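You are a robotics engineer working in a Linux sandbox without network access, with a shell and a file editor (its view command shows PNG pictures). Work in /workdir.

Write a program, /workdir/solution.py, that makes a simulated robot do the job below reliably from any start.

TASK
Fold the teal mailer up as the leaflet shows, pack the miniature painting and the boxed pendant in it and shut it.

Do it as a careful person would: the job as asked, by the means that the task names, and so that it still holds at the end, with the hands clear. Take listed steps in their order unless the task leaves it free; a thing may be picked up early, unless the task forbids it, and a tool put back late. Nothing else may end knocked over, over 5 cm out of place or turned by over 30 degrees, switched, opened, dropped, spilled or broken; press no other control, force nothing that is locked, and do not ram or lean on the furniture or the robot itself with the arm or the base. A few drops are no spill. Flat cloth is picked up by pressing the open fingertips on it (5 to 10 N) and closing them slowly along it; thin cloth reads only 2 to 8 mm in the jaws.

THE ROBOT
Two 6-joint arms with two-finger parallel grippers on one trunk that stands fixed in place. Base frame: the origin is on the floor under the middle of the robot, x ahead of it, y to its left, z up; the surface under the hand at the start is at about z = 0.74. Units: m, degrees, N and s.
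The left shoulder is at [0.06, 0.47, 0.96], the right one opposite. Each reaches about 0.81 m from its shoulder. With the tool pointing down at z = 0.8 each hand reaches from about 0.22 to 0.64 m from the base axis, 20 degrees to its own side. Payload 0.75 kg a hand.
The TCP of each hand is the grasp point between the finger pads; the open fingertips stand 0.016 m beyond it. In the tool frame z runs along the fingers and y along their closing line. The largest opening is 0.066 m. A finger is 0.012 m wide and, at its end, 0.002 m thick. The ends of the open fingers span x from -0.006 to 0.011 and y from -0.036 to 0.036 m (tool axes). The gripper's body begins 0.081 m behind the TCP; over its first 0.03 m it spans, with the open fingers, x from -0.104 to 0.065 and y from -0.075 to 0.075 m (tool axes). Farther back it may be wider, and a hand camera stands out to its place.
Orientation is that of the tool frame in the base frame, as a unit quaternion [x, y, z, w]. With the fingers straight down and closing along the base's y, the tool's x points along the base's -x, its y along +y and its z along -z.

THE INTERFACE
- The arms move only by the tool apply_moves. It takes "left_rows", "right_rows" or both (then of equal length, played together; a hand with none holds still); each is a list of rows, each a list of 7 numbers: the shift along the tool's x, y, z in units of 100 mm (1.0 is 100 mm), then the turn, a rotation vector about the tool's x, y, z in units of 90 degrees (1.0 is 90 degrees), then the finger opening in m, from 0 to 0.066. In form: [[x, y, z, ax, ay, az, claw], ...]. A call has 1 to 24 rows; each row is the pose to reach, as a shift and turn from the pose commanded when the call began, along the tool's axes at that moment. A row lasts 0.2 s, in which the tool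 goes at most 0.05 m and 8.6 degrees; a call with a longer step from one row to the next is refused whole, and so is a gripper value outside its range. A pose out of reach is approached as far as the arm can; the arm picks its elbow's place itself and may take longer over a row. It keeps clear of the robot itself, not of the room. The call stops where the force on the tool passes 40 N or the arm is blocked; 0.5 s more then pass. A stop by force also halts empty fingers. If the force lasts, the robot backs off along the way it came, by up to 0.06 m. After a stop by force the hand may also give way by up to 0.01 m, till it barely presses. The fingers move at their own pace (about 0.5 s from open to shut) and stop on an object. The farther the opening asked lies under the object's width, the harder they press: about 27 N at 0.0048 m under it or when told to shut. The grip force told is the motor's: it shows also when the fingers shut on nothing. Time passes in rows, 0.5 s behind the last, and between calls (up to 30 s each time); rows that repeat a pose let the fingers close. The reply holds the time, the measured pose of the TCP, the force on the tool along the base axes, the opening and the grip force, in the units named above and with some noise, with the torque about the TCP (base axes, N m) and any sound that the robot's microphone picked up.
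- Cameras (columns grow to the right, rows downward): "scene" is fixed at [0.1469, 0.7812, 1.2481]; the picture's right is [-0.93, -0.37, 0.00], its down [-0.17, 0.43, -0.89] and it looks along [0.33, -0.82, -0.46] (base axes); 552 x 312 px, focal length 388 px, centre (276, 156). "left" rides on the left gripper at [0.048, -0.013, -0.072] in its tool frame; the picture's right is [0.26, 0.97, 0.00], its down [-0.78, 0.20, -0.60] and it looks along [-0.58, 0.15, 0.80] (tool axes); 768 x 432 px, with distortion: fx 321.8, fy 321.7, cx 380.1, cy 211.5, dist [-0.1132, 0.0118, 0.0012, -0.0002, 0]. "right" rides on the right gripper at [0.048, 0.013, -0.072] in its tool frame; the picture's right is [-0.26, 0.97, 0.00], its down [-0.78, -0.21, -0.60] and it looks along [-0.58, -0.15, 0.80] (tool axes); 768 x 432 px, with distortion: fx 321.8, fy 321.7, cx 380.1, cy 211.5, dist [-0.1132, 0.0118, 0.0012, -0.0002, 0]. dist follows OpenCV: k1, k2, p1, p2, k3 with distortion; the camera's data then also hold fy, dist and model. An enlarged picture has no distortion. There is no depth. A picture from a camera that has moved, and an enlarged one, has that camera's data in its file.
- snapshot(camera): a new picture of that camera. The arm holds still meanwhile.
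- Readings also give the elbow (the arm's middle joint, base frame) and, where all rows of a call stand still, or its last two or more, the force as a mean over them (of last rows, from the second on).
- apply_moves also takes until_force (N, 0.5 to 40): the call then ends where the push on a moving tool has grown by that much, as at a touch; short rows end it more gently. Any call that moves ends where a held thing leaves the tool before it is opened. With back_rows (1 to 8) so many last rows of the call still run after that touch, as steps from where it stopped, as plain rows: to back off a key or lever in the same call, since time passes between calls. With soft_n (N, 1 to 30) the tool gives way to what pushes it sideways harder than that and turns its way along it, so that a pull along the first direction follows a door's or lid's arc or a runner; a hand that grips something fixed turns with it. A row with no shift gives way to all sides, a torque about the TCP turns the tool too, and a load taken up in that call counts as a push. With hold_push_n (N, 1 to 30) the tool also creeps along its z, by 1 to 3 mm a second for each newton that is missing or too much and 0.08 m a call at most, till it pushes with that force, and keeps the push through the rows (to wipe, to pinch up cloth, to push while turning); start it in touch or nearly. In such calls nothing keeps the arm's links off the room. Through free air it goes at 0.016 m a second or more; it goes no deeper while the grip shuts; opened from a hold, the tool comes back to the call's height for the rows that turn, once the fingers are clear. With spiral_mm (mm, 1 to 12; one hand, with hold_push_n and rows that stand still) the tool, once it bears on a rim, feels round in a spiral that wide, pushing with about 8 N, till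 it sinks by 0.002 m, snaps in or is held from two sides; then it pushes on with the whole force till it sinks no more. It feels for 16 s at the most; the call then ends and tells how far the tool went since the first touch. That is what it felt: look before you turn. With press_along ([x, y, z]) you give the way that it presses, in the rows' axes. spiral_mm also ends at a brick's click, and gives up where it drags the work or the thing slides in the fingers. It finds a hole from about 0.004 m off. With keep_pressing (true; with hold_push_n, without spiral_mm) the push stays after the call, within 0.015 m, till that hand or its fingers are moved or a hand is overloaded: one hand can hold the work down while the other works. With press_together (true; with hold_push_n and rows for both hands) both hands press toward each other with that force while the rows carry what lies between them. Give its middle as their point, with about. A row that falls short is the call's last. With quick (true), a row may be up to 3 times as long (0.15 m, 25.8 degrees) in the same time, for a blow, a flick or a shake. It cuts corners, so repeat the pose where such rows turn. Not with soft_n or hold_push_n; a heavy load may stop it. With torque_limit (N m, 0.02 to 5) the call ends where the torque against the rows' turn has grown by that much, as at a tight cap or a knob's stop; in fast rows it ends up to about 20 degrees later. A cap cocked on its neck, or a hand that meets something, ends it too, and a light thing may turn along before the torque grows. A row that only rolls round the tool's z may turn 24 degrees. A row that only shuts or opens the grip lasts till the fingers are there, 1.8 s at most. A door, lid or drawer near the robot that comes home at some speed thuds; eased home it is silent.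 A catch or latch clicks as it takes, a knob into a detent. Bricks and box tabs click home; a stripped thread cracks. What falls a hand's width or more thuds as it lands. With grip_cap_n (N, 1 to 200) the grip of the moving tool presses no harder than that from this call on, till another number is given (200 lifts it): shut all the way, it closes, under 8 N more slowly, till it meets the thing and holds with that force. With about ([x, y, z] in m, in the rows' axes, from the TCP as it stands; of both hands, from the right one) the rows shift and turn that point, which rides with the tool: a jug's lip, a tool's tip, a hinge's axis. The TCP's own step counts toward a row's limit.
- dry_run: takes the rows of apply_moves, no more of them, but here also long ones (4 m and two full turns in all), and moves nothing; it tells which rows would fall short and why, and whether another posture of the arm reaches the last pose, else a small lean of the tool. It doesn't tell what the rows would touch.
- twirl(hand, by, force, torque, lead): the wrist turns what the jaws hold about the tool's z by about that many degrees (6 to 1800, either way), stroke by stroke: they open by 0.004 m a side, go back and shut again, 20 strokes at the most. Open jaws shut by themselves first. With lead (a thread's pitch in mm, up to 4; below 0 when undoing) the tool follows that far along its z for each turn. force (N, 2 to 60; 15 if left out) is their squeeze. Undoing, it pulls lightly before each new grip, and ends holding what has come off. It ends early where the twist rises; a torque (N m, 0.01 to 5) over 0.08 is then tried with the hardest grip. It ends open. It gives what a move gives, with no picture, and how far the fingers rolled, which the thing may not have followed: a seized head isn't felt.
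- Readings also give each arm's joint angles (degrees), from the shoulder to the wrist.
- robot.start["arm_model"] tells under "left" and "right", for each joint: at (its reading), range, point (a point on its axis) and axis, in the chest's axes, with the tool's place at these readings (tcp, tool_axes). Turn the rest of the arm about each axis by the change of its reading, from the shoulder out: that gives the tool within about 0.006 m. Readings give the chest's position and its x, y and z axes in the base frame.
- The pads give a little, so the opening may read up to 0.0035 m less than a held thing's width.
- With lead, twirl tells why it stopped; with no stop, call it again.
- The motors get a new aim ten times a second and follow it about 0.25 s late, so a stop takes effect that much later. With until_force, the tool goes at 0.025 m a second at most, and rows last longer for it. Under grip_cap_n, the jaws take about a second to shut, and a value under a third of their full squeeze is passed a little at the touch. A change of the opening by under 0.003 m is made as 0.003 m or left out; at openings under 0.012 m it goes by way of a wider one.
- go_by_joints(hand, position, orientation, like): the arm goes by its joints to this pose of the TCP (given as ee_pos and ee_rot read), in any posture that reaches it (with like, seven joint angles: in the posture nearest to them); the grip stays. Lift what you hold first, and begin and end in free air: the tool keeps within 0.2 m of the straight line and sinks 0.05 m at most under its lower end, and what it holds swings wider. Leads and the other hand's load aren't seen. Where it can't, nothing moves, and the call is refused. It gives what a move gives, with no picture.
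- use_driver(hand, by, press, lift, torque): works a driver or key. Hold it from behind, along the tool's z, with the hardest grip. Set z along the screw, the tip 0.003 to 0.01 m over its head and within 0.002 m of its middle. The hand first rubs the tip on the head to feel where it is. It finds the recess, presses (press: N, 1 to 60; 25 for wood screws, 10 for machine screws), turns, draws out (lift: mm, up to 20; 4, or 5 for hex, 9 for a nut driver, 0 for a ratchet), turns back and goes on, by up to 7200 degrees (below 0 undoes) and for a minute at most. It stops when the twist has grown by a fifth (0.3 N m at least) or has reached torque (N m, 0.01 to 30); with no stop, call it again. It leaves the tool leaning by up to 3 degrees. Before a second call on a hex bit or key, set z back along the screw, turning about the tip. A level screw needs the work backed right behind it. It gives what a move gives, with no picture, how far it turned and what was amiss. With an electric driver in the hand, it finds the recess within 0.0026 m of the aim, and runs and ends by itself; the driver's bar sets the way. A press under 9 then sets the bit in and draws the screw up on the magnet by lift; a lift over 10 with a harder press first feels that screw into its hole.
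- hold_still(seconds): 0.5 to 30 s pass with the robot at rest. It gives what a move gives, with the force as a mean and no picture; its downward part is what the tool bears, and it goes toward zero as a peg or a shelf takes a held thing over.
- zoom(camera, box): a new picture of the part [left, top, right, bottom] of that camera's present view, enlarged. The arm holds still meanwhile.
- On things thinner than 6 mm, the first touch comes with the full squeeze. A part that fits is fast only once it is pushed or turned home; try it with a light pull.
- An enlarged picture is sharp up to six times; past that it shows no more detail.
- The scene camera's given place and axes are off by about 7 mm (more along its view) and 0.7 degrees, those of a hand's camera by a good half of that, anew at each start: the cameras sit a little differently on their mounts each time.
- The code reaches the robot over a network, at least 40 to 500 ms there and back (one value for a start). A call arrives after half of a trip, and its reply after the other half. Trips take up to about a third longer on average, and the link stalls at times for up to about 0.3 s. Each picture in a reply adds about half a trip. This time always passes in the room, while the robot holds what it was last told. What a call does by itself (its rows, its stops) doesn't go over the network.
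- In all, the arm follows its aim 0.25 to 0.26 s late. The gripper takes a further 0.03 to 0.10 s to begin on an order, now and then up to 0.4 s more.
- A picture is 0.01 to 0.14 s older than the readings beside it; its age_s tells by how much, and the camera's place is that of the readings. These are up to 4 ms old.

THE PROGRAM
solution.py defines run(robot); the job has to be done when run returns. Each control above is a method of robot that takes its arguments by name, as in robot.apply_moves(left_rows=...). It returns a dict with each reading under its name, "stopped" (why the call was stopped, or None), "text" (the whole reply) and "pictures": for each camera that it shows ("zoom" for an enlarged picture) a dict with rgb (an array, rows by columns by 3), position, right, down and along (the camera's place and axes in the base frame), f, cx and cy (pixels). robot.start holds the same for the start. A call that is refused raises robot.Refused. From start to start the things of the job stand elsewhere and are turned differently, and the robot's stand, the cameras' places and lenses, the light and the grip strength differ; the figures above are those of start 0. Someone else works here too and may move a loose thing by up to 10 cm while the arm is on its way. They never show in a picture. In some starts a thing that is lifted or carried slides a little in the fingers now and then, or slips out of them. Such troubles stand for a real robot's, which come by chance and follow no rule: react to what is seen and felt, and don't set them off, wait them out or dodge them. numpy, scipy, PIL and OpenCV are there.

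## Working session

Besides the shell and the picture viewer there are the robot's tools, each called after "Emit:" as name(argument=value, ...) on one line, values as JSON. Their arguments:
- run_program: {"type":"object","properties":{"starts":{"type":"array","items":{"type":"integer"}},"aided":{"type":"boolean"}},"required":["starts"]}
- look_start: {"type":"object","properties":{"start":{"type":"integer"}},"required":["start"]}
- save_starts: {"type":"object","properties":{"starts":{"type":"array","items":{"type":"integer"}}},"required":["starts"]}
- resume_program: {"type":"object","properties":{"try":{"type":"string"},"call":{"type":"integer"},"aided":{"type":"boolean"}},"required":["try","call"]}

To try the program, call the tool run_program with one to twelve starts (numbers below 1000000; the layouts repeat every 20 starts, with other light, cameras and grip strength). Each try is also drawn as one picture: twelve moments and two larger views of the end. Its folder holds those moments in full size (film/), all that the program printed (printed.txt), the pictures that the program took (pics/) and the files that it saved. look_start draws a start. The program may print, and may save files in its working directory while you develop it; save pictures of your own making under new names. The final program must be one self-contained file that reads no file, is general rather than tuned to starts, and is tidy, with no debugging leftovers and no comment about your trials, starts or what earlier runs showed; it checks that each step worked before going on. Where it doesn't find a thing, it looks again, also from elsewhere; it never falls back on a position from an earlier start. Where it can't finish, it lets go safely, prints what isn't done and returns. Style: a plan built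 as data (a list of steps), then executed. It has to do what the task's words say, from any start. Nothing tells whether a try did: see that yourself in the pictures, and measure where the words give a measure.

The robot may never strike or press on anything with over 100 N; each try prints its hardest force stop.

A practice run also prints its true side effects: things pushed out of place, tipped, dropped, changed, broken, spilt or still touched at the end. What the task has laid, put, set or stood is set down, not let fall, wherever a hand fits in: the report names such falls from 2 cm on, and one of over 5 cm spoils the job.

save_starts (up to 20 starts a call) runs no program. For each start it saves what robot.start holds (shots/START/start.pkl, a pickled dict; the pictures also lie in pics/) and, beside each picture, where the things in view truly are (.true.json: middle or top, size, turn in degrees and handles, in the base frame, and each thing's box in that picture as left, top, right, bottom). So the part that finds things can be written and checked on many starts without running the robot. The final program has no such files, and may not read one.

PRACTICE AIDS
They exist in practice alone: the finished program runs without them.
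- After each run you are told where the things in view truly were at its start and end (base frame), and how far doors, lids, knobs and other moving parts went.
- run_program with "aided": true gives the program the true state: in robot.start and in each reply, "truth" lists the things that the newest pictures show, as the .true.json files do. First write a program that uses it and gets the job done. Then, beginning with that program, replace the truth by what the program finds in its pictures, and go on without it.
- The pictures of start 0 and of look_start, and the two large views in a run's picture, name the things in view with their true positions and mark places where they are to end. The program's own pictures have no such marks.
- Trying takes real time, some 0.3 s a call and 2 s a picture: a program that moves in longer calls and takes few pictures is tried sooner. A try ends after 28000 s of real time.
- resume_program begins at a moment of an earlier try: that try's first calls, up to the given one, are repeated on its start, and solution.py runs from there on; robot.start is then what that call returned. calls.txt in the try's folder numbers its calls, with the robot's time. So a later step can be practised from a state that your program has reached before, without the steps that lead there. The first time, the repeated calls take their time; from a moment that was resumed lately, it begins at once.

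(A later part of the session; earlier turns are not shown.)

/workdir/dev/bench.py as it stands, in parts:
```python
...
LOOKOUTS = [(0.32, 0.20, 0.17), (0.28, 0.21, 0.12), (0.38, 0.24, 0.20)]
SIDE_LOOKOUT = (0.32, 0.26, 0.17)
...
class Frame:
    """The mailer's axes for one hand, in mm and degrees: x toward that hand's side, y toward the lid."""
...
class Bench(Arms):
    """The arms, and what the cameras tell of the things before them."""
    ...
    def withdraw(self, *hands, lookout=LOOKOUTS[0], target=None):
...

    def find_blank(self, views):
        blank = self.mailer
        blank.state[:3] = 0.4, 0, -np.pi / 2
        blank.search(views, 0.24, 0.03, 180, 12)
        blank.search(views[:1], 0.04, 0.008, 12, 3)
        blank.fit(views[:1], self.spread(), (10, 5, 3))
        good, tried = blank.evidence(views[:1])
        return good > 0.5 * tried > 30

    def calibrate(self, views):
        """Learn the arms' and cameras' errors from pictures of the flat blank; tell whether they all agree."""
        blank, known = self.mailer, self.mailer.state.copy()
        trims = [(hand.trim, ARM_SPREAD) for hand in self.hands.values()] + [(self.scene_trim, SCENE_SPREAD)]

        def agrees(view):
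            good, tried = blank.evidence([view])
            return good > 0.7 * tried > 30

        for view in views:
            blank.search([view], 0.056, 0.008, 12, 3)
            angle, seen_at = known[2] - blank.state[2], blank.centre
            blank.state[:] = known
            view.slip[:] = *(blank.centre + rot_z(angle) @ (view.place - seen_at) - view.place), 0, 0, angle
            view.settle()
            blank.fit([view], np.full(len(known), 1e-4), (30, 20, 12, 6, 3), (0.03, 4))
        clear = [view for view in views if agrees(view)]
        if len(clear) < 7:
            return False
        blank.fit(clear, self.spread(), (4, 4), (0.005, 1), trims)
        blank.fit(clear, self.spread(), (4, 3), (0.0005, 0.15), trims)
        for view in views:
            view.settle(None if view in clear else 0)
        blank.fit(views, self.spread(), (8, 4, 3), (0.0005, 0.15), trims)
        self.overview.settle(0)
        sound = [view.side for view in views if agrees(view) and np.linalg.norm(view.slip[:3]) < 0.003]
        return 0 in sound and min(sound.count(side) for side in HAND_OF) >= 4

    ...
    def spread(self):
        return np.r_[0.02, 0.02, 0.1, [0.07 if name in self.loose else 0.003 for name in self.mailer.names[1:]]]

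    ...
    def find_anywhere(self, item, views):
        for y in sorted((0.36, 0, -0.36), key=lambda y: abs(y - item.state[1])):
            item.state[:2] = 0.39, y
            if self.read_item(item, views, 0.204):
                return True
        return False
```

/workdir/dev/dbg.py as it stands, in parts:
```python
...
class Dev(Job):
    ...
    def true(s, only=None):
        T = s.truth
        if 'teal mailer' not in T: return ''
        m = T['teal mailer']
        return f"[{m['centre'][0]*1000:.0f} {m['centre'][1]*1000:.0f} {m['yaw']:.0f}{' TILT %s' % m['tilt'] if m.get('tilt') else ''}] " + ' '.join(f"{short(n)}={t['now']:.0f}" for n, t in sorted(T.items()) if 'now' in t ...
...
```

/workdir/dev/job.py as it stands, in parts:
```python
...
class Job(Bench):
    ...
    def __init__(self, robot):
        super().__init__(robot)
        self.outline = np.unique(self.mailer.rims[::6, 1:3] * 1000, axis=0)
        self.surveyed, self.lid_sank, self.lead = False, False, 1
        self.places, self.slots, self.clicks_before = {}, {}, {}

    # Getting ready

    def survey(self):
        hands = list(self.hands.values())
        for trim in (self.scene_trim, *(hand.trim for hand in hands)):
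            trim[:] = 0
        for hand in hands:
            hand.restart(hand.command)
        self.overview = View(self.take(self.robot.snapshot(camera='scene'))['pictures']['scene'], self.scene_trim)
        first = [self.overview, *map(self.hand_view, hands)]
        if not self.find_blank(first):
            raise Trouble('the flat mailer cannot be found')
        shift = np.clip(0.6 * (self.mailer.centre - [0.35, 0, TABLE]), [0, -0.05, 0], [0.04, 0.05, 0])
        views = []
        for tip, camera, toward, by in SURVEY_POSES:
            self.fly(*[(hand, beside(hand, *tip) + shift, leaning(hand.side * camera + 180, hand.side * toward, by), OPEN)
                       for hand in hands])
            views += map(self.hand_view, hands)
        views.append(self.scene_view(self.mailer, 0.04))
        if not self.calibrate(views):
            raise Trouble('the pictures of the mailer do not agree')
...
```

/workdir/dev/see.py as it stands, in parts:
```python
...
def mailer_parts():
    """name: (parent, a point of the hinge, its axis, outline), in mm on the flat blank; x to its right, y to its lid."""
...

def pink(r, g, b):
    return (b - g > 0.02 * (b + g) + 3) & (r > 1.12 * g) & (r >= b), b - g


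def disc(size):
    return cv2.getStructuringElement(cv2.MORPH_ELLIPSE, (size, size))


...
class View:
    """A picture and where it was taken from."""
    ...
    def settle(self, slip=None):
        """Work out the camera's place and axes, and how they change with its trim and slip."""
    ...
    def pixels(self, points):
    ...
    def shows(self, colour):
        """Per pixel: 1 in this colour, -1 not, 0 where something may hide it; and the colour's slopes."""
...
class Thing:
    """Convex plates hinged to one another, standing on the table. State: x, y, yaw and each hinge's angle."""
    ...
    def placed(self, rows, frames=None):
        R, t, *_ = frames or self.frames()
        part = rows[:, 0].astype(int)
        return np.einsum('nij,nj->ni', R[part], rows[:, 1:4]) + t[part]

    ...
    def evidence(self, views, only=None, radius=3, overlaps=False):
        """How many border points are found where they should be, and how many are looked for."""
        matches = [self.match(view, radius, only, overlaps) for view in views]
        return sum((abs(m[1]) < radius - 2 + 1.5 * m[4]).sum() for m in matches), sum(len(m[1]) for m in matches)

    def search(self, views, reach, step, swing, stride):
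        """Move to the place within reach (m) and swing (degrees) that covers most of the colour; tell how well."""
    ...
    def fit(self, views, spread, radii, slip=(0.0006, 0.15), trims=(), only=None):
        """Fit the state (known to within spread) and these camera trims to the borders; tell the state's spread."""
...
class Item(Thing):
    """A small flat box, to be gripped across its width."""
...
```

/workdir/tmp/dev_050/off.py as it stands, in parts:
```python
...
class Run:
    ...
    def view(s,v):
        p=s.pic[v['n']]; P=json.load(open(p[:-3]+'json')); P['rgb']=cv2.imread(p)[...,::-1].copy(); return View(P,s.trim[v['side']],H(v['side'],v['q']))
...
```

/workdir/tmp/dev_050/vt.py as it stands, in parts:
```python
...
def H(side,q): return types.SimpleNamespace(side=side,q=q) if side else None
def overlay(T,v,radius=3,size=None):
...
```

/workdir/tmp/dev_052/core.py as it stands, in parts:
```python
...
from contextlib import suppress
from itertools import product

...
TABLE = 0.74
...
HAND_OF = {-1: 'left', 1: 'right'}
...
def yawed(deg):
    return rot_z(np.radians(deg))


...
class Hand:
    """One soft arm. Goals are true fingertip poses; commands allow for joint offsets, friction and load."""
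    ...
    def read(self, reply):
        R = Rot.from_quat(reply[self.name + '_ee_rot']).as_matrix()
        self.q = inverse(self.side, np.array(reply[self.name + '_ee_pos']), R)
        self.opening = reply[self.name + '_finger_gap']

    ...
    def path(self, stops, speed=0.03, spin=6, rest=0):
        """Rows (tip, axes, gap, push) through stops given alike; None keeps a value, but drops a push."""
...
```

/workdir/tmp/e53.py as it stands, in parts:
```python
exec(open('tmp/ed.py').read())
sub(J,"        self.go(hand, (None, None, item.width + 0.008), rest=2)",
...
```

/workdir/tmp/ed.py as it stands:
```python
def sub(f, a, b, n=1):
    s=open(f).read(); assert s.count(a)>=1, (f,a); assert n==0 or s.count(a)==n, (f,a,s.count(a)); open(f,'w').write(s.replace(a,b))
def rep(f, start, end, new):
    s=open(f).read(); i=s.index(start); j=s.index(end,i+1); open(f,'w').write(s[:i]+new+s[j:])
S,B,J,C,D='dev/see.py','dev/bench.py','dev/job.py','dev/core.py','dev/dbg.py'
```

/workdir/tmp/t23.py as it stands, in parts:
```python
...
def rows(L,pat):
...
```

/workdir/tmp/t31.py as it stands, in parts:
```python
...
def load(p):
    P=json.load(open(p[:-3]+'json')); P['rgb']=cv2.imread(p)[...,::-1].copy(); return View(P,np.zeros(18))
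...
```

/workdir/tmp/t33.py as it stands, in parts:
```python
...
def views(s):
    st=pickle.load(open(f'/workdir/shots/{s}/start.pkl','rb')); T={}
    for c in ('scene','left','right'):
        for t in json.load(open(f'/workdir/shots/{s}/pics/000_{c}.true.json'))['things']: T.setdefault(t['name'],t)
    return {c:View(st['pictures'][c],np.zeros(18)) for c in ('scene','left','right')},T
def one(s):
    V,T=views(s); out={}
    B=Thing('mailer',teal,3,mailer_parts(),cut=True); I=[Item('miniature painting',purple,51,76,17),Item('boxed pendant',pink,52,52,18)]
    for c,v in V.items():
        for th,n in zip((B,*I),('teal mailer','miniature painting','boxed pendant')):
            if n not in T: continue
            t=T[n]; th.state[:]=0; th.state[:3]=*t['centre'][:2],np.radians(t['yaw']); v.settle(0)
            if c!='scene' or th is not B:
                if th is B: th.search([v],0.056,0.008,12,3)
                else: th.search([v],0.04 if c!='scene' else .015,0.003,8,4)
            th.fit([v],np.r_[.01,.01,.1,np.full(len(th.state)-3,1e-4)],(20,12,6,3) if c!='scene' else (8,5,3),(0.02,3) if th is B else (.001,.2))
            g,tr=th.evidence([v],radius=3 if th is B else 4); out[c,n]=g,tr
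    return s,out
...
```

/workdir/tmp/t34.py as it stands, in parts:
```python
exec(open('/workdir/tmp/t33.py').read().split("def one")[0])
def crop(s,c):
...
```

View /workdir/tmp/m.png

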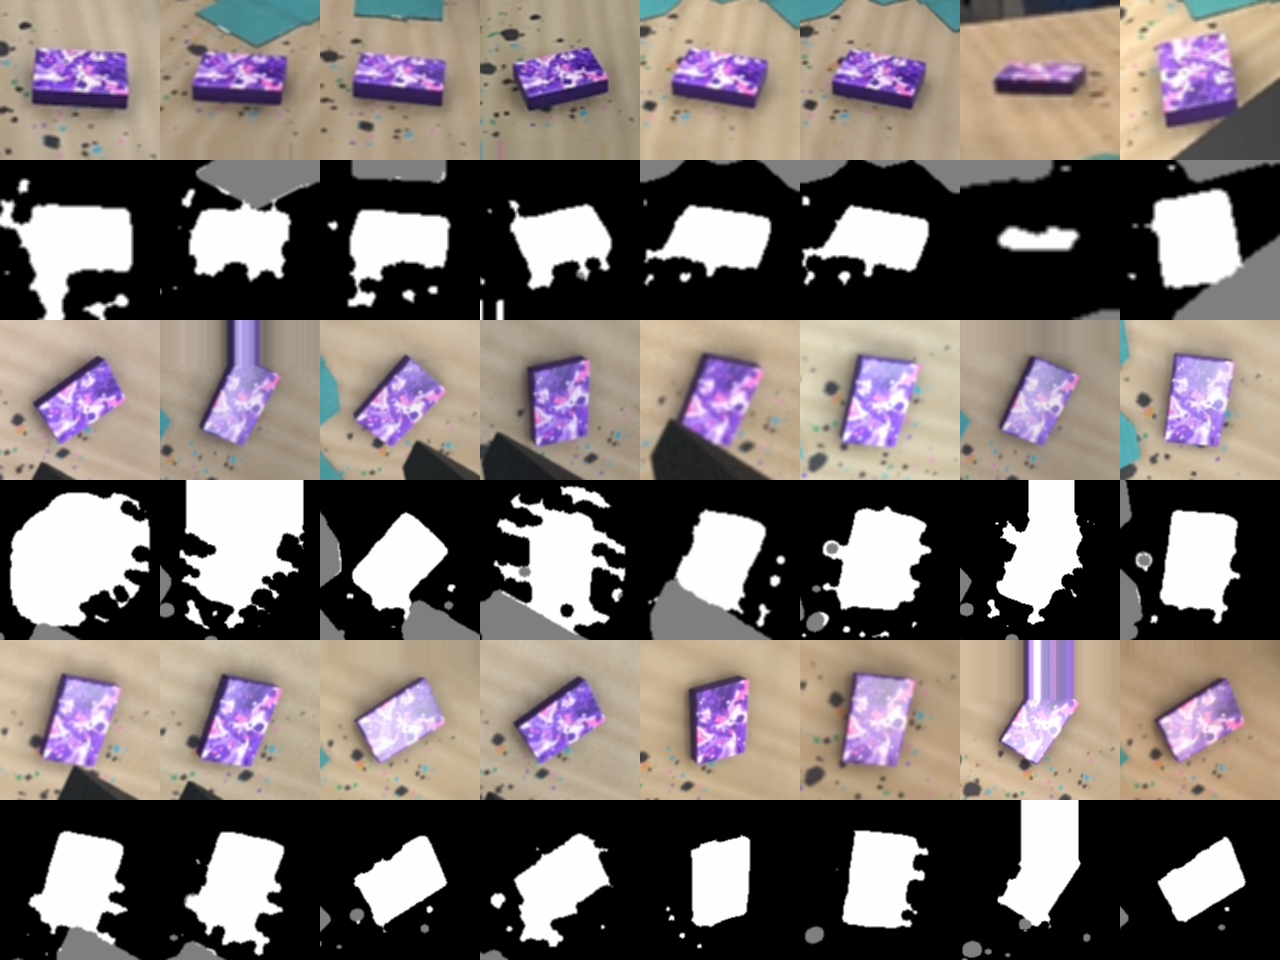

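```bash
cd /workdir && cat > tmp/t35.py <<'E'
# collect painting test pictures (view + true-ish pose) from logged runs and the saved starts
exec(open('/workdir/tmp/t33.py').read().split("def one")[0])
out=[]
for d in sorted(glob.glob('/workdir/runs/05[024]_start*')):
    try: R=Run(os.path.basename(d))
    except Exception as e: print(d,e); continue
    seen=set(); count={}
    for e in R.log:
        if e['kind']!='item' or e['thing']!='miniature painting' or 'miniature painting' not in e['truth']: continue
        t=e['truth']['miniature painting']; m=e['truth']['teal mailer']
        inside=(abs((yawed(-m['yaw'])@np.subtract(t['centre'],m['centre']))[:2])<[.085,.052]).all()
        for v in e['views']:
            if v['n'] in seen or v['n'] not in R.pic: continue
            seen.add(v['n']); V=R.view(v); uv=V.pixels(np.array(t['centre'])); h,w=V.rgb.shape[1:]
            if not(20<uv[0]<w-20 and 20<uv[1]<h-20): continue
            far=np.linalg.norm(V.place-t['centre'])
            kind='zoom' if not v['side'] else 'peek' if inside else 'near' if far<.17 else 'hand'
            if inside and kind=='zoom': continue
            count[kind]=count.get(kind,0)+1
            if count[kind]<=3: out.append(dict(kind=kind,name=f"{R.name[:3]}_{R.name[9:]}:{v['n']}",pic=R.pic[v['n']],trim=R.trim[v['side']],side=v['side'],q=v['q'],t=t,floor=TABLE+.003*inside))
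for s in S:
    for c in ('scene','left'):
        t=[t for t in json.load(open(f'/workdir/shots/{s}/pics/000_{c}.true.json'))['things'] if t['name']=='miniature painting']
        if t: out.append(dict(kind='start '+c,name=f'{s}',pic=f'/workdir/shots/{s}/pics/000_{c}.png',trim=np.zeros(18),side=0,q=None,t=t[0],floor=TABLE,raw=c!='scene'))
pickle.dump(out,open('/workdir/tmp/paint.pkl','wb'))
from collections import Counter; print(Counter(o['kind'] for o in out))
E
python3 tmp/t35.py
cat > tmp/t36.py <<'E'
exec(open('/workdir/dev/off.py').read())
from multiprocessing import Pool
if len(sys.argv)>1: exec(open(sys.argv[1]).read())
O=pickle.load(open('/workdir/tmp/paint.pkl','rb'))
def one(o):
    P=json.load(open(o['pic'][:-3]+'json')); P['rgb']=cv2.imread(o['pic'])[...,::-1].copy(); v=View(P,o['trim'],H(o['side'],o['q']))
    if o.get('raw'): v.side=1; v.shows(purple); v.side=0
    I=Item('miniature painting',purple,51,76,17); t=o['t']; I.state[:]=*t['centre'][:2],np.radians(t['yaw']); I.floor=o['floor']
    I.search([v],.04 if o.get('raw') else .012,.003,8,4); I.fit([v],[.01,.01,.2],(32,16,8,4) if o['kind']!='start scene' else (8,4),(.01 if o.get('raw') else .001,.2)); g,tr=I.evidence([v],radius=4)
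    uv=v.pixels(I.placed(I.rims)); c=(uv.min(0)+uv.max(0))/2; r=int(min(300,np.ptp(uv,axis=0).max()*.75))+2
    m=np.uint8(np.dstack([(v.shows(purple)[0]+1)*127]*3))
    crop=np.vstack([cv2.resize(cv2.getRectSubPix(np.ascontiguousarray(x),(2*r,2*r),tuple(map(float,c))),(130,130)) for x in (overlay(I,v,4) if 0 else P['rgb'],m)])
    return g/max(tr,1),tr,o['kind'],o['name'],crop,np.linalg.norm(I.state[:2]-t['centre'][:2])*1000
if __name__=='__main__':
    R=[r for r in Pool(2).map(one,O) if r[1]>33]; rows=[]
    for k in ('start scene','start left','zoom','hand','near','peek'):
        L=sorted((r for r in R if r[2]==k),key=lambda r:r[0]); a=np.array([r[0] for r in L])
        print(f'{k:12s} n={len(L)} p10={np.percentile(a,10):.2f} med={np.median(a):.2f} <.5:{(a<.5).sum()}',' '.join(f'{r[3]}={r[0]:.2f}' for r in L[:7]))
        rows.append(np.hstack([r[4] for r in L[:7]]))
    cv2.imwrite('/workdir/tmp/m.png',np.hstack([np.vstack(rows[:3]),np.vstack(rows[3:])])[...,::-1])
E
time python3 tmp/t36.py
```

```text
Counter({'hand': 93, 'zoom': 93, 'start scene': 80, 'start left': 80, 'near': 48, 'peek': 26})
start scene  n=80 p10=0.58 med=0.78 <.5:4 150=0.29 135=0.34 130=0.45 3=0.48 123=0.50 11=0.55 156=0.56
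start left   n=75 p10=0.10 med=0.53 <.5:35 112=0.02 116=0.02 114=0.03 11=0.07 139=0.07 1=0.07 154=0.08
zoom         n=80 p10=0.58 med=0.79 <.5:4 050_1:296=0.10 054_33:58=0.22 054_33:88=0.22 054_33:28=0.25 054_22:28=0.53 054_22:39=0.53 052_22:28=0.54
hand         n=91 p10=0.16 med=0.57 <.5:32 050_1:2=0.02 054_33:31=0.11 050_11:2=0.11 050_14:57=0.11 054_31:2=0.11 052_18:2=0.12 054_7:2=0.13
near         n=48 p10=0.30 med=0.70 <.5:13 050_1:562=0.09 054_34:600=0.19 054_31:583=0.22 054_31:49=0.23 052_18:567=0.26 050_14:636=0.32 052_7:33=0.33
peek         n=26 p10=0.45 med=0.91 <.5:6 052_30:650=0.44 052_30:649=0.45 052_12:558=0.45 052_12:559=0.46 052_15:553=0.46 052_15:554=0.47 054_21:546=0.90
real	0m7.719s
user	0m13.015s
sys	0m0.950s
```

View /workdir/tmp/m.png

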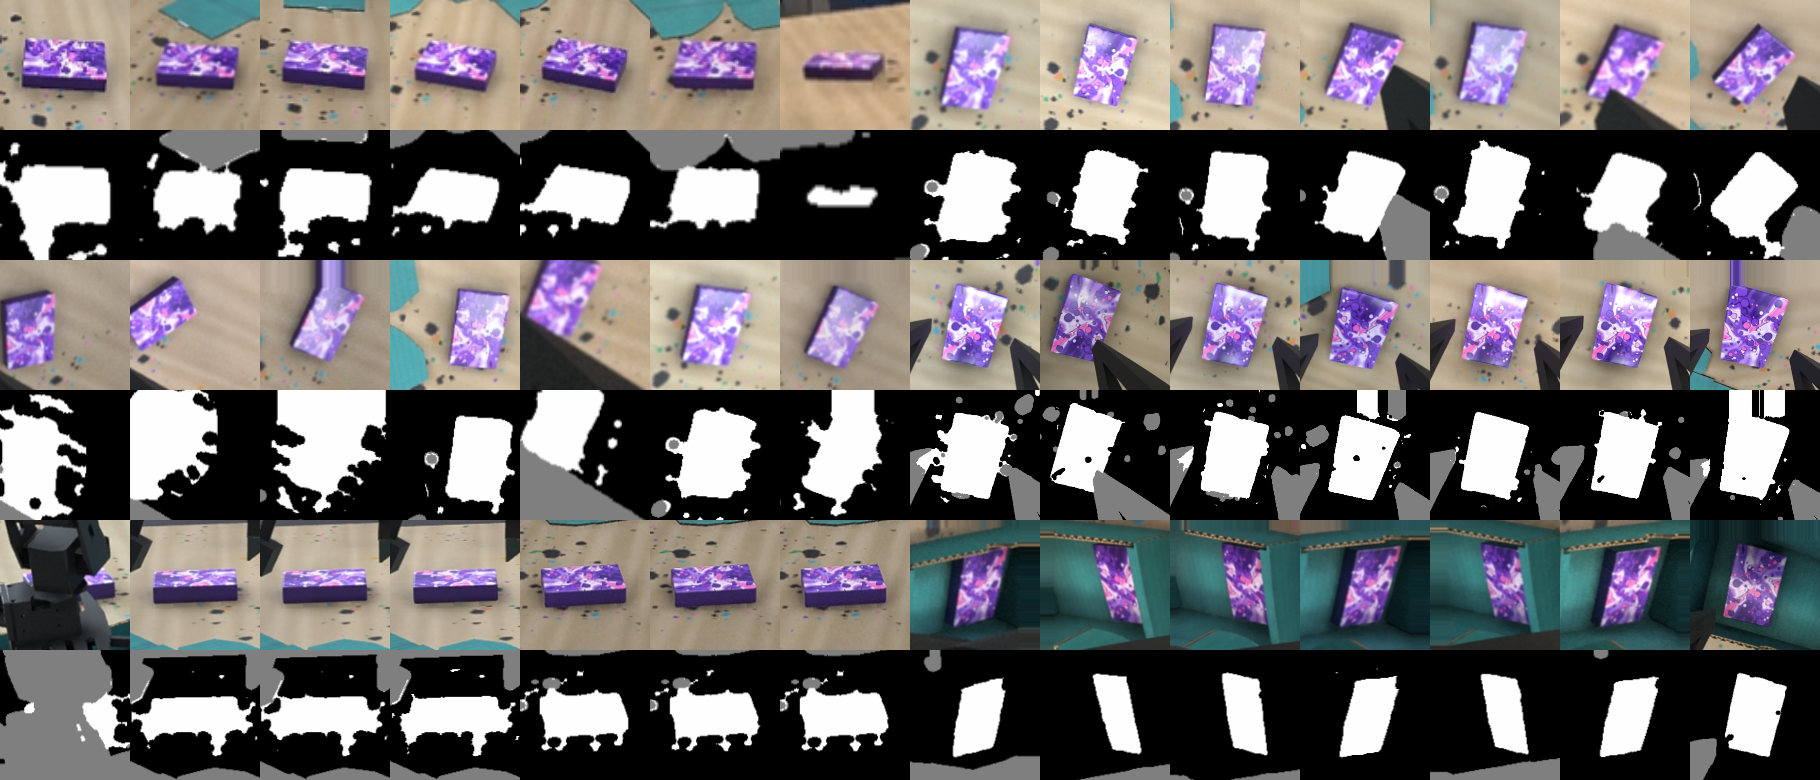

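```bash
cd /workdir && cat > tmp/v1.py <<'E'
def purple(r, g, b):
    return (b - g > 0.08 * (b + g) + 5) & (r > 0.95 * g) & (b > 1.08 * r), b - g + (r - g) / 2
E
cat > tmp/v2.py <<'E'
def purple(r, g, b):
    mask = (b - g > 0.08 * (b + g) + 5) & (r > 0.95 * g) & (b > 1.08 * r)
    amid = cv2.blur(np.float32(mask), (81, 81)) > 0.03
    mask |= amid & (r > 0.93*g) & (b > 1.0 * g) & (np.maximum(b,r) > 120)
    return cv2.morphologyEx(np.uint8(mask), cv2.MORPH_OPEN, disc(3))>0, b - g + (r - g) / 2
E
cat > tmp/v3.py <<'E'
def purple(r, g, b):
    mask = (b - g > 0.05 * (b + g) + 4) & (r > 0.93 * g) & (b > 0.9 * r)
    mask = cv2.morphologyEx(np.uint8(mask), cv2.MORPH_OPEN, disc(3))
    for c in cv2.findContours(mask, cv2.RETR_EXTERNAL, cv2.CHAIN_APPROX_SIMPLE)[0]:
        cv2.fillConvexPoly(mask, cv2.convexHull(c), 1)
    return mask>0, b - g + (r - g) / 2
E
cat > tmp/v4.py <<'E'
def purple(r, g, b):
    mask = (b - g > 0.05 * (b + g) + 4) & (r > 0.93 * g) & (b > 0.9 * r)
    mask = cv2.morphologyEx(np.uint8(mask), cv2.MORPH_OPEN, disc(3))
    for c in cv2.findContours(mask, cv2.RETR_EXTERNAL, cv2.CHAIN_APPROX_SIMPLE)[0]:
        cv2.fillConvexPoly(mask, cv2.convexHull(c), 1)
    return mask>0, 300*np.minimum((b - g + np.minimum(r - g,0))/(b+g+20),.12)
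E
for v in 1 2 3 4; do echo v$v; python3 tmp/t36.py tmp/v$v.py | cut -c1-150; done
```

```text
v1
start scene  n=80 p10=0.75 med=0.87 <.5:0 156=0.56 146=0.59 128=0.60 103=0.63 124=0.64 145=0.71 148=0.72
start left   n=75 p10=0.67 med=0.82 <.5:1 104=0.16 105=0.61 128=0.62 18=0.63 139=0.63 0=0.65 12=0.67
zoom         n=79 p10=0.79 med=0.86 <.5:0 052_28:28=0.65 054_31:32=0.66 054_31:28=0.67 052_28:31=0.67 054_20:35=0.77 054_7:31=0.78 052_7:28=0.79
hand         n=91 p10=0.63 med=0.77 <.5:1 052_12:5=0.47 050_14:57=0.59 052_12:2=0.60 052_23:2=0.61 050_11:5=0.61 054_21:5=0.61 054_31:5=0.62
near         n=48 p10=0.68 med=0.76 <.5:3 052_30:624=0.22 054_30:697=0.22 054_34:600=0.29 054_30:33=0.64 052_30:33=0.65 054_29:34=0.69 052_18:35=0.70
peek         n=26 p10=0.43 med=0.78 <.5:6 052_12:558=0.37 052_30:649=0.37 052_15:553=0.42 052_30:650=0.44 052_15:554=0.44 052_12:559=0.46 052_30:640=0
v2
start scene  n=80 p10=0.71 med=0.90 <.5:2 103=0.45 156=0.47 124=0.50 128=0.54 148=0.61 146=0.61 4=0.66
start left   n=75 p10=0.74 med=0.90 <.5:0 0=0.65 112=0.66 18=0.67 116=0.69 139=0.72 152=0.73 135=0.73
zoom         n=79 p10=0.86 med=0.94 <.5:0 052_28:28=0.75 054_31:28=0.76 054_31:32=0.76 050_11:35=0.77 052_28:31=0.79 052_22:34=0.83 052_22:31=0.85
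hand         n=91 p10=0.68 med=0.91 <.5:0 050_1:2=0.53 052_12:2=0.57 054_21:5=0.60 052_18:2=0.62 054_31:2=0.62 054_31:5=0.63 050_14:57=0.64
near         n=48 p10=0.79 med=0.96 <.5:1 054_34:600=0.22 054_31:49=0.72 050_1:562=0.73 054_31:583=0.74 052_18:35=0.77 050_11:34=0.80 054_7:33=0.82
peek         n=26 p10=0.47 med=0.99 <.5:5 052_30:649=0.45 052_12:558=0.45 052_15:553=0.46 052_30:650=0.49 052_15:554=0.50 052_12:559=0.50 054_31:599=0
v3
start scene  n=80 p10=0.80 med=0.91 <.5:0 1=0.71 154=0.75 157=0.76 3=0.76 114=0.77 152=0.78 2=0.80
start left   n=75 p10=0.66 med=0.91 <.5:0 139=0.53 18=0.57 115=0.59 135=0.62 0=0.62 121=0.66 12=0.66
zoom         n=79 p10=0.83 med=0.95 <.5:0 052_22:34=0.72 054_22:39=0.78 054_22:28=0.78 052_22:31=0.79 054_22:31=0.79 050_11:35=0.81 052_22:28=0.82
hand         n=91 p10=0.68 med=0.90 <.5:0 050_14:57=0.52 052_18:2=0.60 052_12:2=0.64 054_31:5=0.65 050_1:2=0.65 054_31:2=0.66 052_15:5=0.66
near         n=48 p10=0.67 med=0.82 <.5:1 054_34:600=0.21 052_16:543=0.59 054_20:525=0.64 052_7:33=0.66 050_1:562=0.66 054_29:34=0.67 054_37:34=0.68
peek         n=26 p10=0.46 med=0.92 <.5:6 052_12:558=0.44 052_30:649=0.44 052_15:553=0.46 052_30:650=0.46 052_15:554=0.49 052_12:559=0.50 052_30:640=0
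v4
start scene  n=80 p10=0.91 med=0.97 <.5:0 4=0.87 133=0.88 103=0.89 144=0.90 124=0.90 113=0.90 17=0.91
start left   n=75 p10=0.93 med=0.96 <.5:0 115=0.85 122=0.90 105=0.91 158=0.92 16=0.92 126=0.92 102=0.92
zoom         n=79 p10=0.96 med=0.98 <.5:0 052_28:28=0.92 052_16:31=0.93 050_11:35=0.93 052_16:28=0.94 052_28:31=0.95 054_33:58=0.95 054_33:88=0.95
hand         n=91 p10=0.93 med=0.96 <.5:0 052_7:5=0.90 054_7:5=0.90 052_25:5=0.90 054_29:5=0.92 052_16:2=0.92 052_23:5=0.93 054_21:2=0.93
near         n=48 p10=0.85 med=0.94 <.5:1 054_34:600=0.22 054_20:525=0.73 054_22:706=0.77 050_14:658=0.82 050_14:636=0.84 052_7:517=0.86 052_12:532=0.
peek         n=26 p10=0.58 med=0.92 <.5:0 052_30:650=0.50 052_30:649=0.54 052_15:553=0.57 052_12:558=0.58 052_15:554=0.62 052_12:559=0.64 054_30:713=0
```

```bash
cd /workdir && cat > tmp/v5.py <<'E'
def purple(r, g, b):
    level = (b - g + np.minimum(r - g, 0)) / (b + g + 20)
    amid = cv2.blur(np.float32(level > 0.09), (61, 61)) > 0.03
    mask = (level > 0.06) & (b > 0.9*r) | amid & (level > 0.005) & (b > 110)
    return cv2.morphologyEx(np.uint8(mask), cv2.MORPH_OPEN, disc(3))>0, 300*np.minimum(level,.12)
E
cat > tmp/v6.py <<'E'
def purple(r, g, b):
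    level = (b - g + np.minimum(r - g, 0)) / (b + g + 20)
    amid = cv2.blur(np.float32(level > 0.09), (61, 61)) > 0.03
    mask = (level > 0.06) & (b > 0.9*r) | amid & (level > 0.005) & (b > 110)
    return cv2.morphologyEx(np.uint8(mask), cv2.MORPH_OPEN, disc(3))>0, 300*np.minimum(level,.07)
E
for v in 6 5; do echo v$v; python3 tmp/t36.py tmp/v$v.py | cut -c1-150; done
```

```text
v6
start scene  n=80 p10=0.94 med=0.98 <.5:0 133=0.86 103=0.90 4=0.92 114=0.92 104=0.92 124=0.92 9=0.94
start left   n=75 p10=0.92 med=0.96 <.5:0 12=0.88 116=0.90 2=0.90 3=0.91 123=0.92 136=0.92 105=0.92
zoom         n=80 p10=0.95 med=0.98 <.5:0 050_11:35=0.93 054_30:34=0.93 052_16:28=0.93 054_34:47=0.94 050_11:28=0.95 050_11:32=0.95 052_28:28=0.95
hand         n=91 p10=0.93 med=0.97 <.5:0 054_37:2=0.82 052_37:2=0.83 052_12:2=0.91 052_12:5=0.91 054_26:5=0.92 050_2:2=0.92 052_7:2=0.92
near         n=48 p10=0.96 med=0.98 <.5:1 054_34:600=0.22 054_31:583=0.93 052_16:543=0.94 054_20:525=0.94 052_18:567=0.94 052_28:546=0.96 052_12:532=0
peek         n=26 p10=0.69 med=0.94 <.5:0 052_30:649=0.54 052_12:558=0.57 052_15:553=0.59 052_30:650=0.79 052_30:640=0.86 052_23:587=0.90 052_12:548=0
v5
start scene  n=80 p10=0.93 med=0.97 <.5:0 133=0.88 4=0.89 17=0.89 144=0.90 114=0.91 103=0.91 124=0.91
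start left   n=75 p10=0.93 med=0.96 <.5:0 116=0.89 12=0.90 105=0.91 136=0.91 2=0.91 3=0.92 123=0.92
zoom         n=79 p10=0.96 med=0.98 <.5:0 052_16:28=0.92 050_11:35=0.93 054_30:34=0.95 050_10:31=0.95 054_33:58=0.95 054_33:88=0.95 050_10:28=0.95
hand         n=91 p10=0.93 med=0.97 <.5:0 052_12:2=0.91 054_26:5=0.91 050_2:2=0.91 054_29:5=0.92 052_7:5=0.92 054_7:5=0.92 052_12:5=0.92
near         n=48 p10=0.95 med=0.98 <.5:1 054_34:600=0.22 054_31:583=0.93 052_18:567=0.94 052_16:543=0.95 054_20:525=0.95 052_28:546=0.95 054_30:33=0.
peek         n=26 p10=0.73 med=0.94 <.5:0 052_30:649=0.54 052_12:558=0.58 052_15:553=0.58 052_30:640=0.89 052_30:650=0.89 052_15:544=0.91 054_30:713=0
```

View /workdir/tmp/m.png

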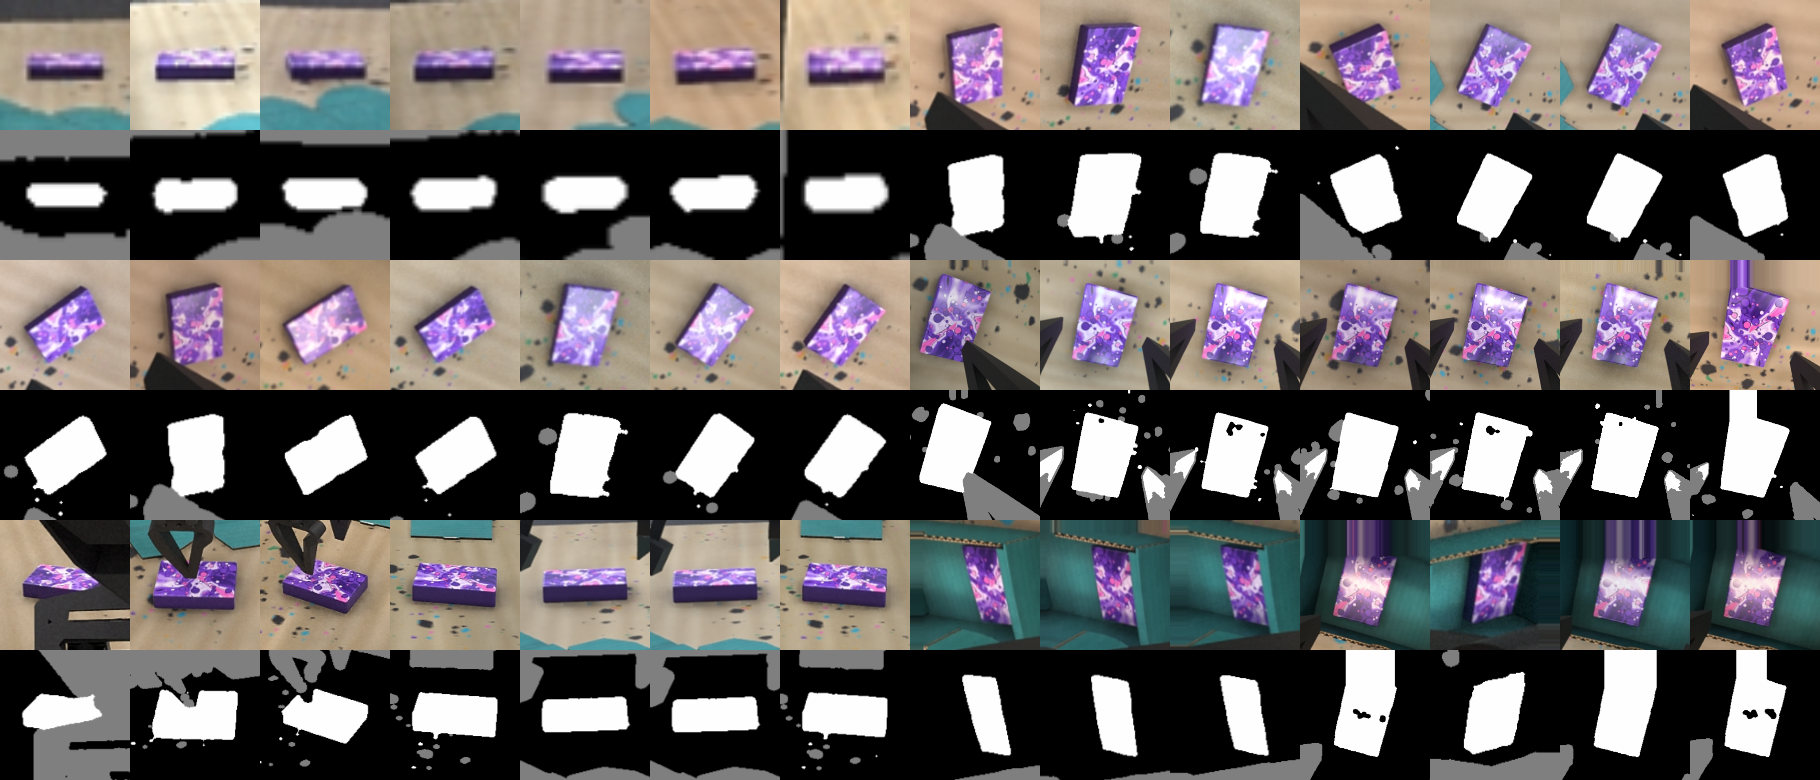

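```bash
cd /workdir && cp -r dev tmp/dev_054 && python3 - <<'E'
exec(open('tmp/ed.py').read())
rep(S,'def purple(','def pink(','''def purple(r, g, b):
    """The painting's colour, and the pale patches amid it."""
    level = (b - g + np.minimum(r - g, 0)) / (b + g + 20)
    amid = cv2.blur(np.float32((level > 0.09) & (b > 1.05 * r)), (61, 61)) > 0.03
    mask = (level > 0.06) & (b > 0.97 * r) | amid & (level > 0.005) & (b > 110)
    return cv2.morphologyEx(np.uint8(mask), cv2.MORPH_OPEN, disc(3)) > 0, 300 * np.minimum(level, 0.12)


''')
rep(B,'    def find_blank(','    def calibrate(','''    def find_blank(self, views):
        """Try the blank turned every way, and keep the pose that the first picture bears out best."""
        blank, found = self.mailer, []
        for yaw in range(-270, 90, 45):
            blank.state[:] = 0
            blank.state[:3] = 0.4, 0, np.radians(yaw)
            blank.search(views, 0.24, 0.03, 15, 15)
            blank.search(views[:1], 0.048, 0.008, 18, 3)
            blank.fit(views[:1], self.spread(), (10, 5, 3))
            good, tried = blank.evidence(views[:1])
            found.append((good / max(tried, 100), *blank.state))
            views[0].settle(0)
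        share, *blank.state[:] = max(found)
        blank.state[2] = (blank.state[2] + 1.5 * np.pi) % (2 * np.pi) - 1.5 * np.pi
        return share > 0.65

''')
sub(J,'''        if not self.find_blank(first):
            raise''','''        if not self.find_blank(first):
            self.withdraw(*hands, lookout=next(self.vantages), target=np.array([0.38, 0, TABLE]))
            raise''')
sub(J,"        self.places, self.slots, self.clicks_before = {}, {}, {}\n","        self.places, self.slots, self.clicks_before = {}, {}, {}\n        self.vantages = cycle([SIDE_LOOKOUT, *LOOKOUTS])\n")
sub(C,'from itertools import product','from itertools import cycle, product')
E
python3 tmp/t36.py | cut -c1-150
cat > tmp/t37.py <<'E'
exec(open('/workdir/tmp/t33.py').read().split("def one")[0])
def one(s):
    V,T=views(s); J=Bench.__new__(Bench); J.mailer=B=Thing('mailer',teal,3,mailer_parts(),cut=True); J.loose=set()
    J.hands={a:Hand(a) for a in HAND_OF}
    for h in J.hands.values(): h.box=Frame(B,h.side)
    V['left'].side=V['right'].side=1; [v.shows(c) for v in V.values() for c in (purple,pink)]; V['left'].side=V['right'].side=0
    t0=time.time(); ok=J.find_blank(list(V.values())); t=T['teal mailer']; g,tr=B.evidence([V['scene']])
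    out=[s,ok,g/tr,np.linalg.norm(B.state[:2]-t['centre'][:2])*1000,abs(B.yaw-t['yaw']),time.time()-t0]
    for I in (Item('miniature painting',purple,51,76,17),Item('boxed pendant',pink,52,52,18)):
        ok=J.find_anywhere(I,[V['scene']]); g,tr=I.evidence([V['scene']],radius=4); out+=[ok,g/max(tr,1),np.linalg.norm(I.state[:2]-T[I.name]['centre'][:2])*1000]
    return out
if __name__=='__main__':
    R=np.array(Pool(2).map(one,S),float); print(R.min(0)); print(R.max(0))
    for r in R:
        if min(r[[1,6,9]])<1 or max(r[[3,8,11]])>35 or r[4]>5: print(r)
E
time python3 tmp/t37.py
```

```text
start scene  n=80 p10=0.91 med=0.97 <.5:0 133=0.86 4=0.89 124=0.89 17=0.89 103=0.90 144=0.90 134=0.91
start left   n=75 p10=0.92 med=0.96 <.5:0 12=0.87 116=0.89 105=0.90 142=0.90 104=0.91 136=0.91 2=0.91
zoom         n=79 p10=0.95 med=0.98 <.5:0 052_28:28=0.84 052_28:31=0.85 052_16:28=0.92 050_11:35=0.93 050_11:32=0.94 054_30:34=0.95 050_10:31=0.95
hand         n=91 p10=0.93 med=0.97 <.5:0 052_12:2=0.85 054_26:5=0.91 050_2:2=0.91 054_29:5=0.92 052_7:5=0.92 054_7:5=0.92 052_12:5=0.92
near         n=48 p10=0.95 med=0.98 <.5:1 054_34:600=0.22 054_31:583=0.93 052_18:567=0.94 052_16:543=0.94 054_20:525=0.95 052_28:546=0.95 054_30:33=0.
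peek         n=26 p10=0.73 med=0.93 <.5:0 052_30:649=0.54 052_12:558=0.58 052_15:553=0.58 052_12:548=0.88 052_30:650=0.89 052_19:570=0.90 052_30:640=0
[0.   1.   0.   0.53 0.01 0.96 1.   0.   1.2  1.   0.   1.78]
[159.     1.     0.97  25.2    1.39   1.68   1.     1.   219.54   1.     1.   687.58]
[ 0.    1.    0.03 13.14  0.76  0.97  1.    0.98 12.64  1.    0.99 41.89]
[  1.     1.     0.21  10.99   0.52   1.     1.     0.   219.54   1.     0.97   6.57]
[ 3.    1.    0.73  6.64  0.28  1.08  1.    0.97  7.16  1.    0.   56.3 ]
[ 6.    1.    0.9  11.58  0.39  1.1   1.    0.99 10.73  1.    0.99 40.28]
[ 8.    1.    0.03  6.96  0.88  1.01  1.    0.98 45.47  1.    0.98 17.  ]
[10.    1.    0.96 18.88  0.78  1.02  1.    0.96 14.88  1.    0.   58.37]
[11.    1.    0.66 25.2   1.24  1.07  1.    0.98 24.69  1.    0.99 52.36]
[13.    1.    0.01  8.01  0.01  1.15  1.    0.99 57.21  1.    0.98 21.18]
[14.    1.    0.08  4.7   0.03  1.09  1.    0.94 41.41  1.    0.97 13.1 ]
[17.    1.    0.02  6.28  0.31  1.01  1.    0.84 80.04  1.    0.93 21.09]
[ 19.     1.     0.13   9.63   0.54   1.07   1.     0.93  25.92   1.     0.99 596.76]
[101.     1.     0.02   2.63   0.17   0.97   1.     0.98  65.28   1.     0.61 687.58]
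[103.     1.     0.03  16.     1.39   1.22   1.     0.92  37.03   1.     0.56 623.21]
[106.     1.     0.04  15.81   0.15   1.23   1.     0.97   7.39   1.     0.97  38.59]
[110.     1.     0.94  13.67   0.02   1.02   1.     0.98  14.7    1.     0.01  61.16]
[112.     1.     0.08   7.34   0.34   1.16   1.     0.86   9.37   1.     0.98  35.79]
[113.     1.     0.12  13.91   0.51   1.68   1.     0.11  67.86   1.     0.95   9.78]
[115.     1.     0.36   5.23   0.01   1.05   1.     0.58  46.48   1.     0.7    3.71]
[117.     1.     0.    19.62   0.35   1.09   1.     0.96  46.6    1.     0.94  19.83]
[118.     1.     0.8   12.91   0.63   1.06   1.     0.73  19.97   1.     0.06  49.43]
[120.     1.     0.7   23.29   0.05   1.17   1.     0.98  21.32   1.     0.97  52.23]
[121.     1.     0.08   7.24   0.02   0.97   1.     0.98  12.59   1.     0.52 608.88]
[125.     1.     0.94   3.74   0.56   1.09   1.     0.98   8.43   1.     1.   615.56]
[126.     1.     0.95   4.9    0.31   1.14   1.     0.98   4.44   1.     0.    55.77]
[127.     1.     0.04  24.1    0.99   1.21   1.     0.    15.81   1.     0.97  39.16]
[128.     1.     0.87   9.37   0.32   1.16   1.     0.98  12.48   1.     0.14 646.83]
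[130.     1.     0.44   8.42   0.26   1.12   1.     0.97   8.67   1.     0.97  45.2 ]
[133.     1.     0.89  22.43   0.14   1.09   1.     0.94  54.03   1.     0.93  27.93]
[134.     1.     0.44  14.92   1.08   1.18   1.     0.9   43.7    1.     0.94  23.78]
[136.     1.     0.95  11.87   0.49   1.03   1.     0.97  12.62   1.     0.    38.96]
[137.     1.     0.03  11.07   0.43   1.1    1.     0.96  35.31   1.     0.96  13.82]
[140.     1.     0.08   9.85   1.13   1.47   1.     0.98   5.08   1.     0.84  39.19]
[146.     1.     0.14  12.76   0.42   1.11   1.     0.    28.37   1.     0.55 536.63]
[151.     1.     0.13  14.47   0.57   1.22   1.     0.95  17.18   1.     0.98  49.41]
[153.     1.     0.49  15.42   0.64   1.02   1.     0.95  35.45   1.     0.94  14.85]
[156.     1.     0.27   5.43   0.15   1.12   1.     0.94  12.82   1.     0.01 649.67]
[158.     1.     0.95   8.38   0.2    1.15   1.     0.96   7.23   1.     0.61 657.08]
real	0m59.290s
user	1m24.089s
sys	0m26.431s
```

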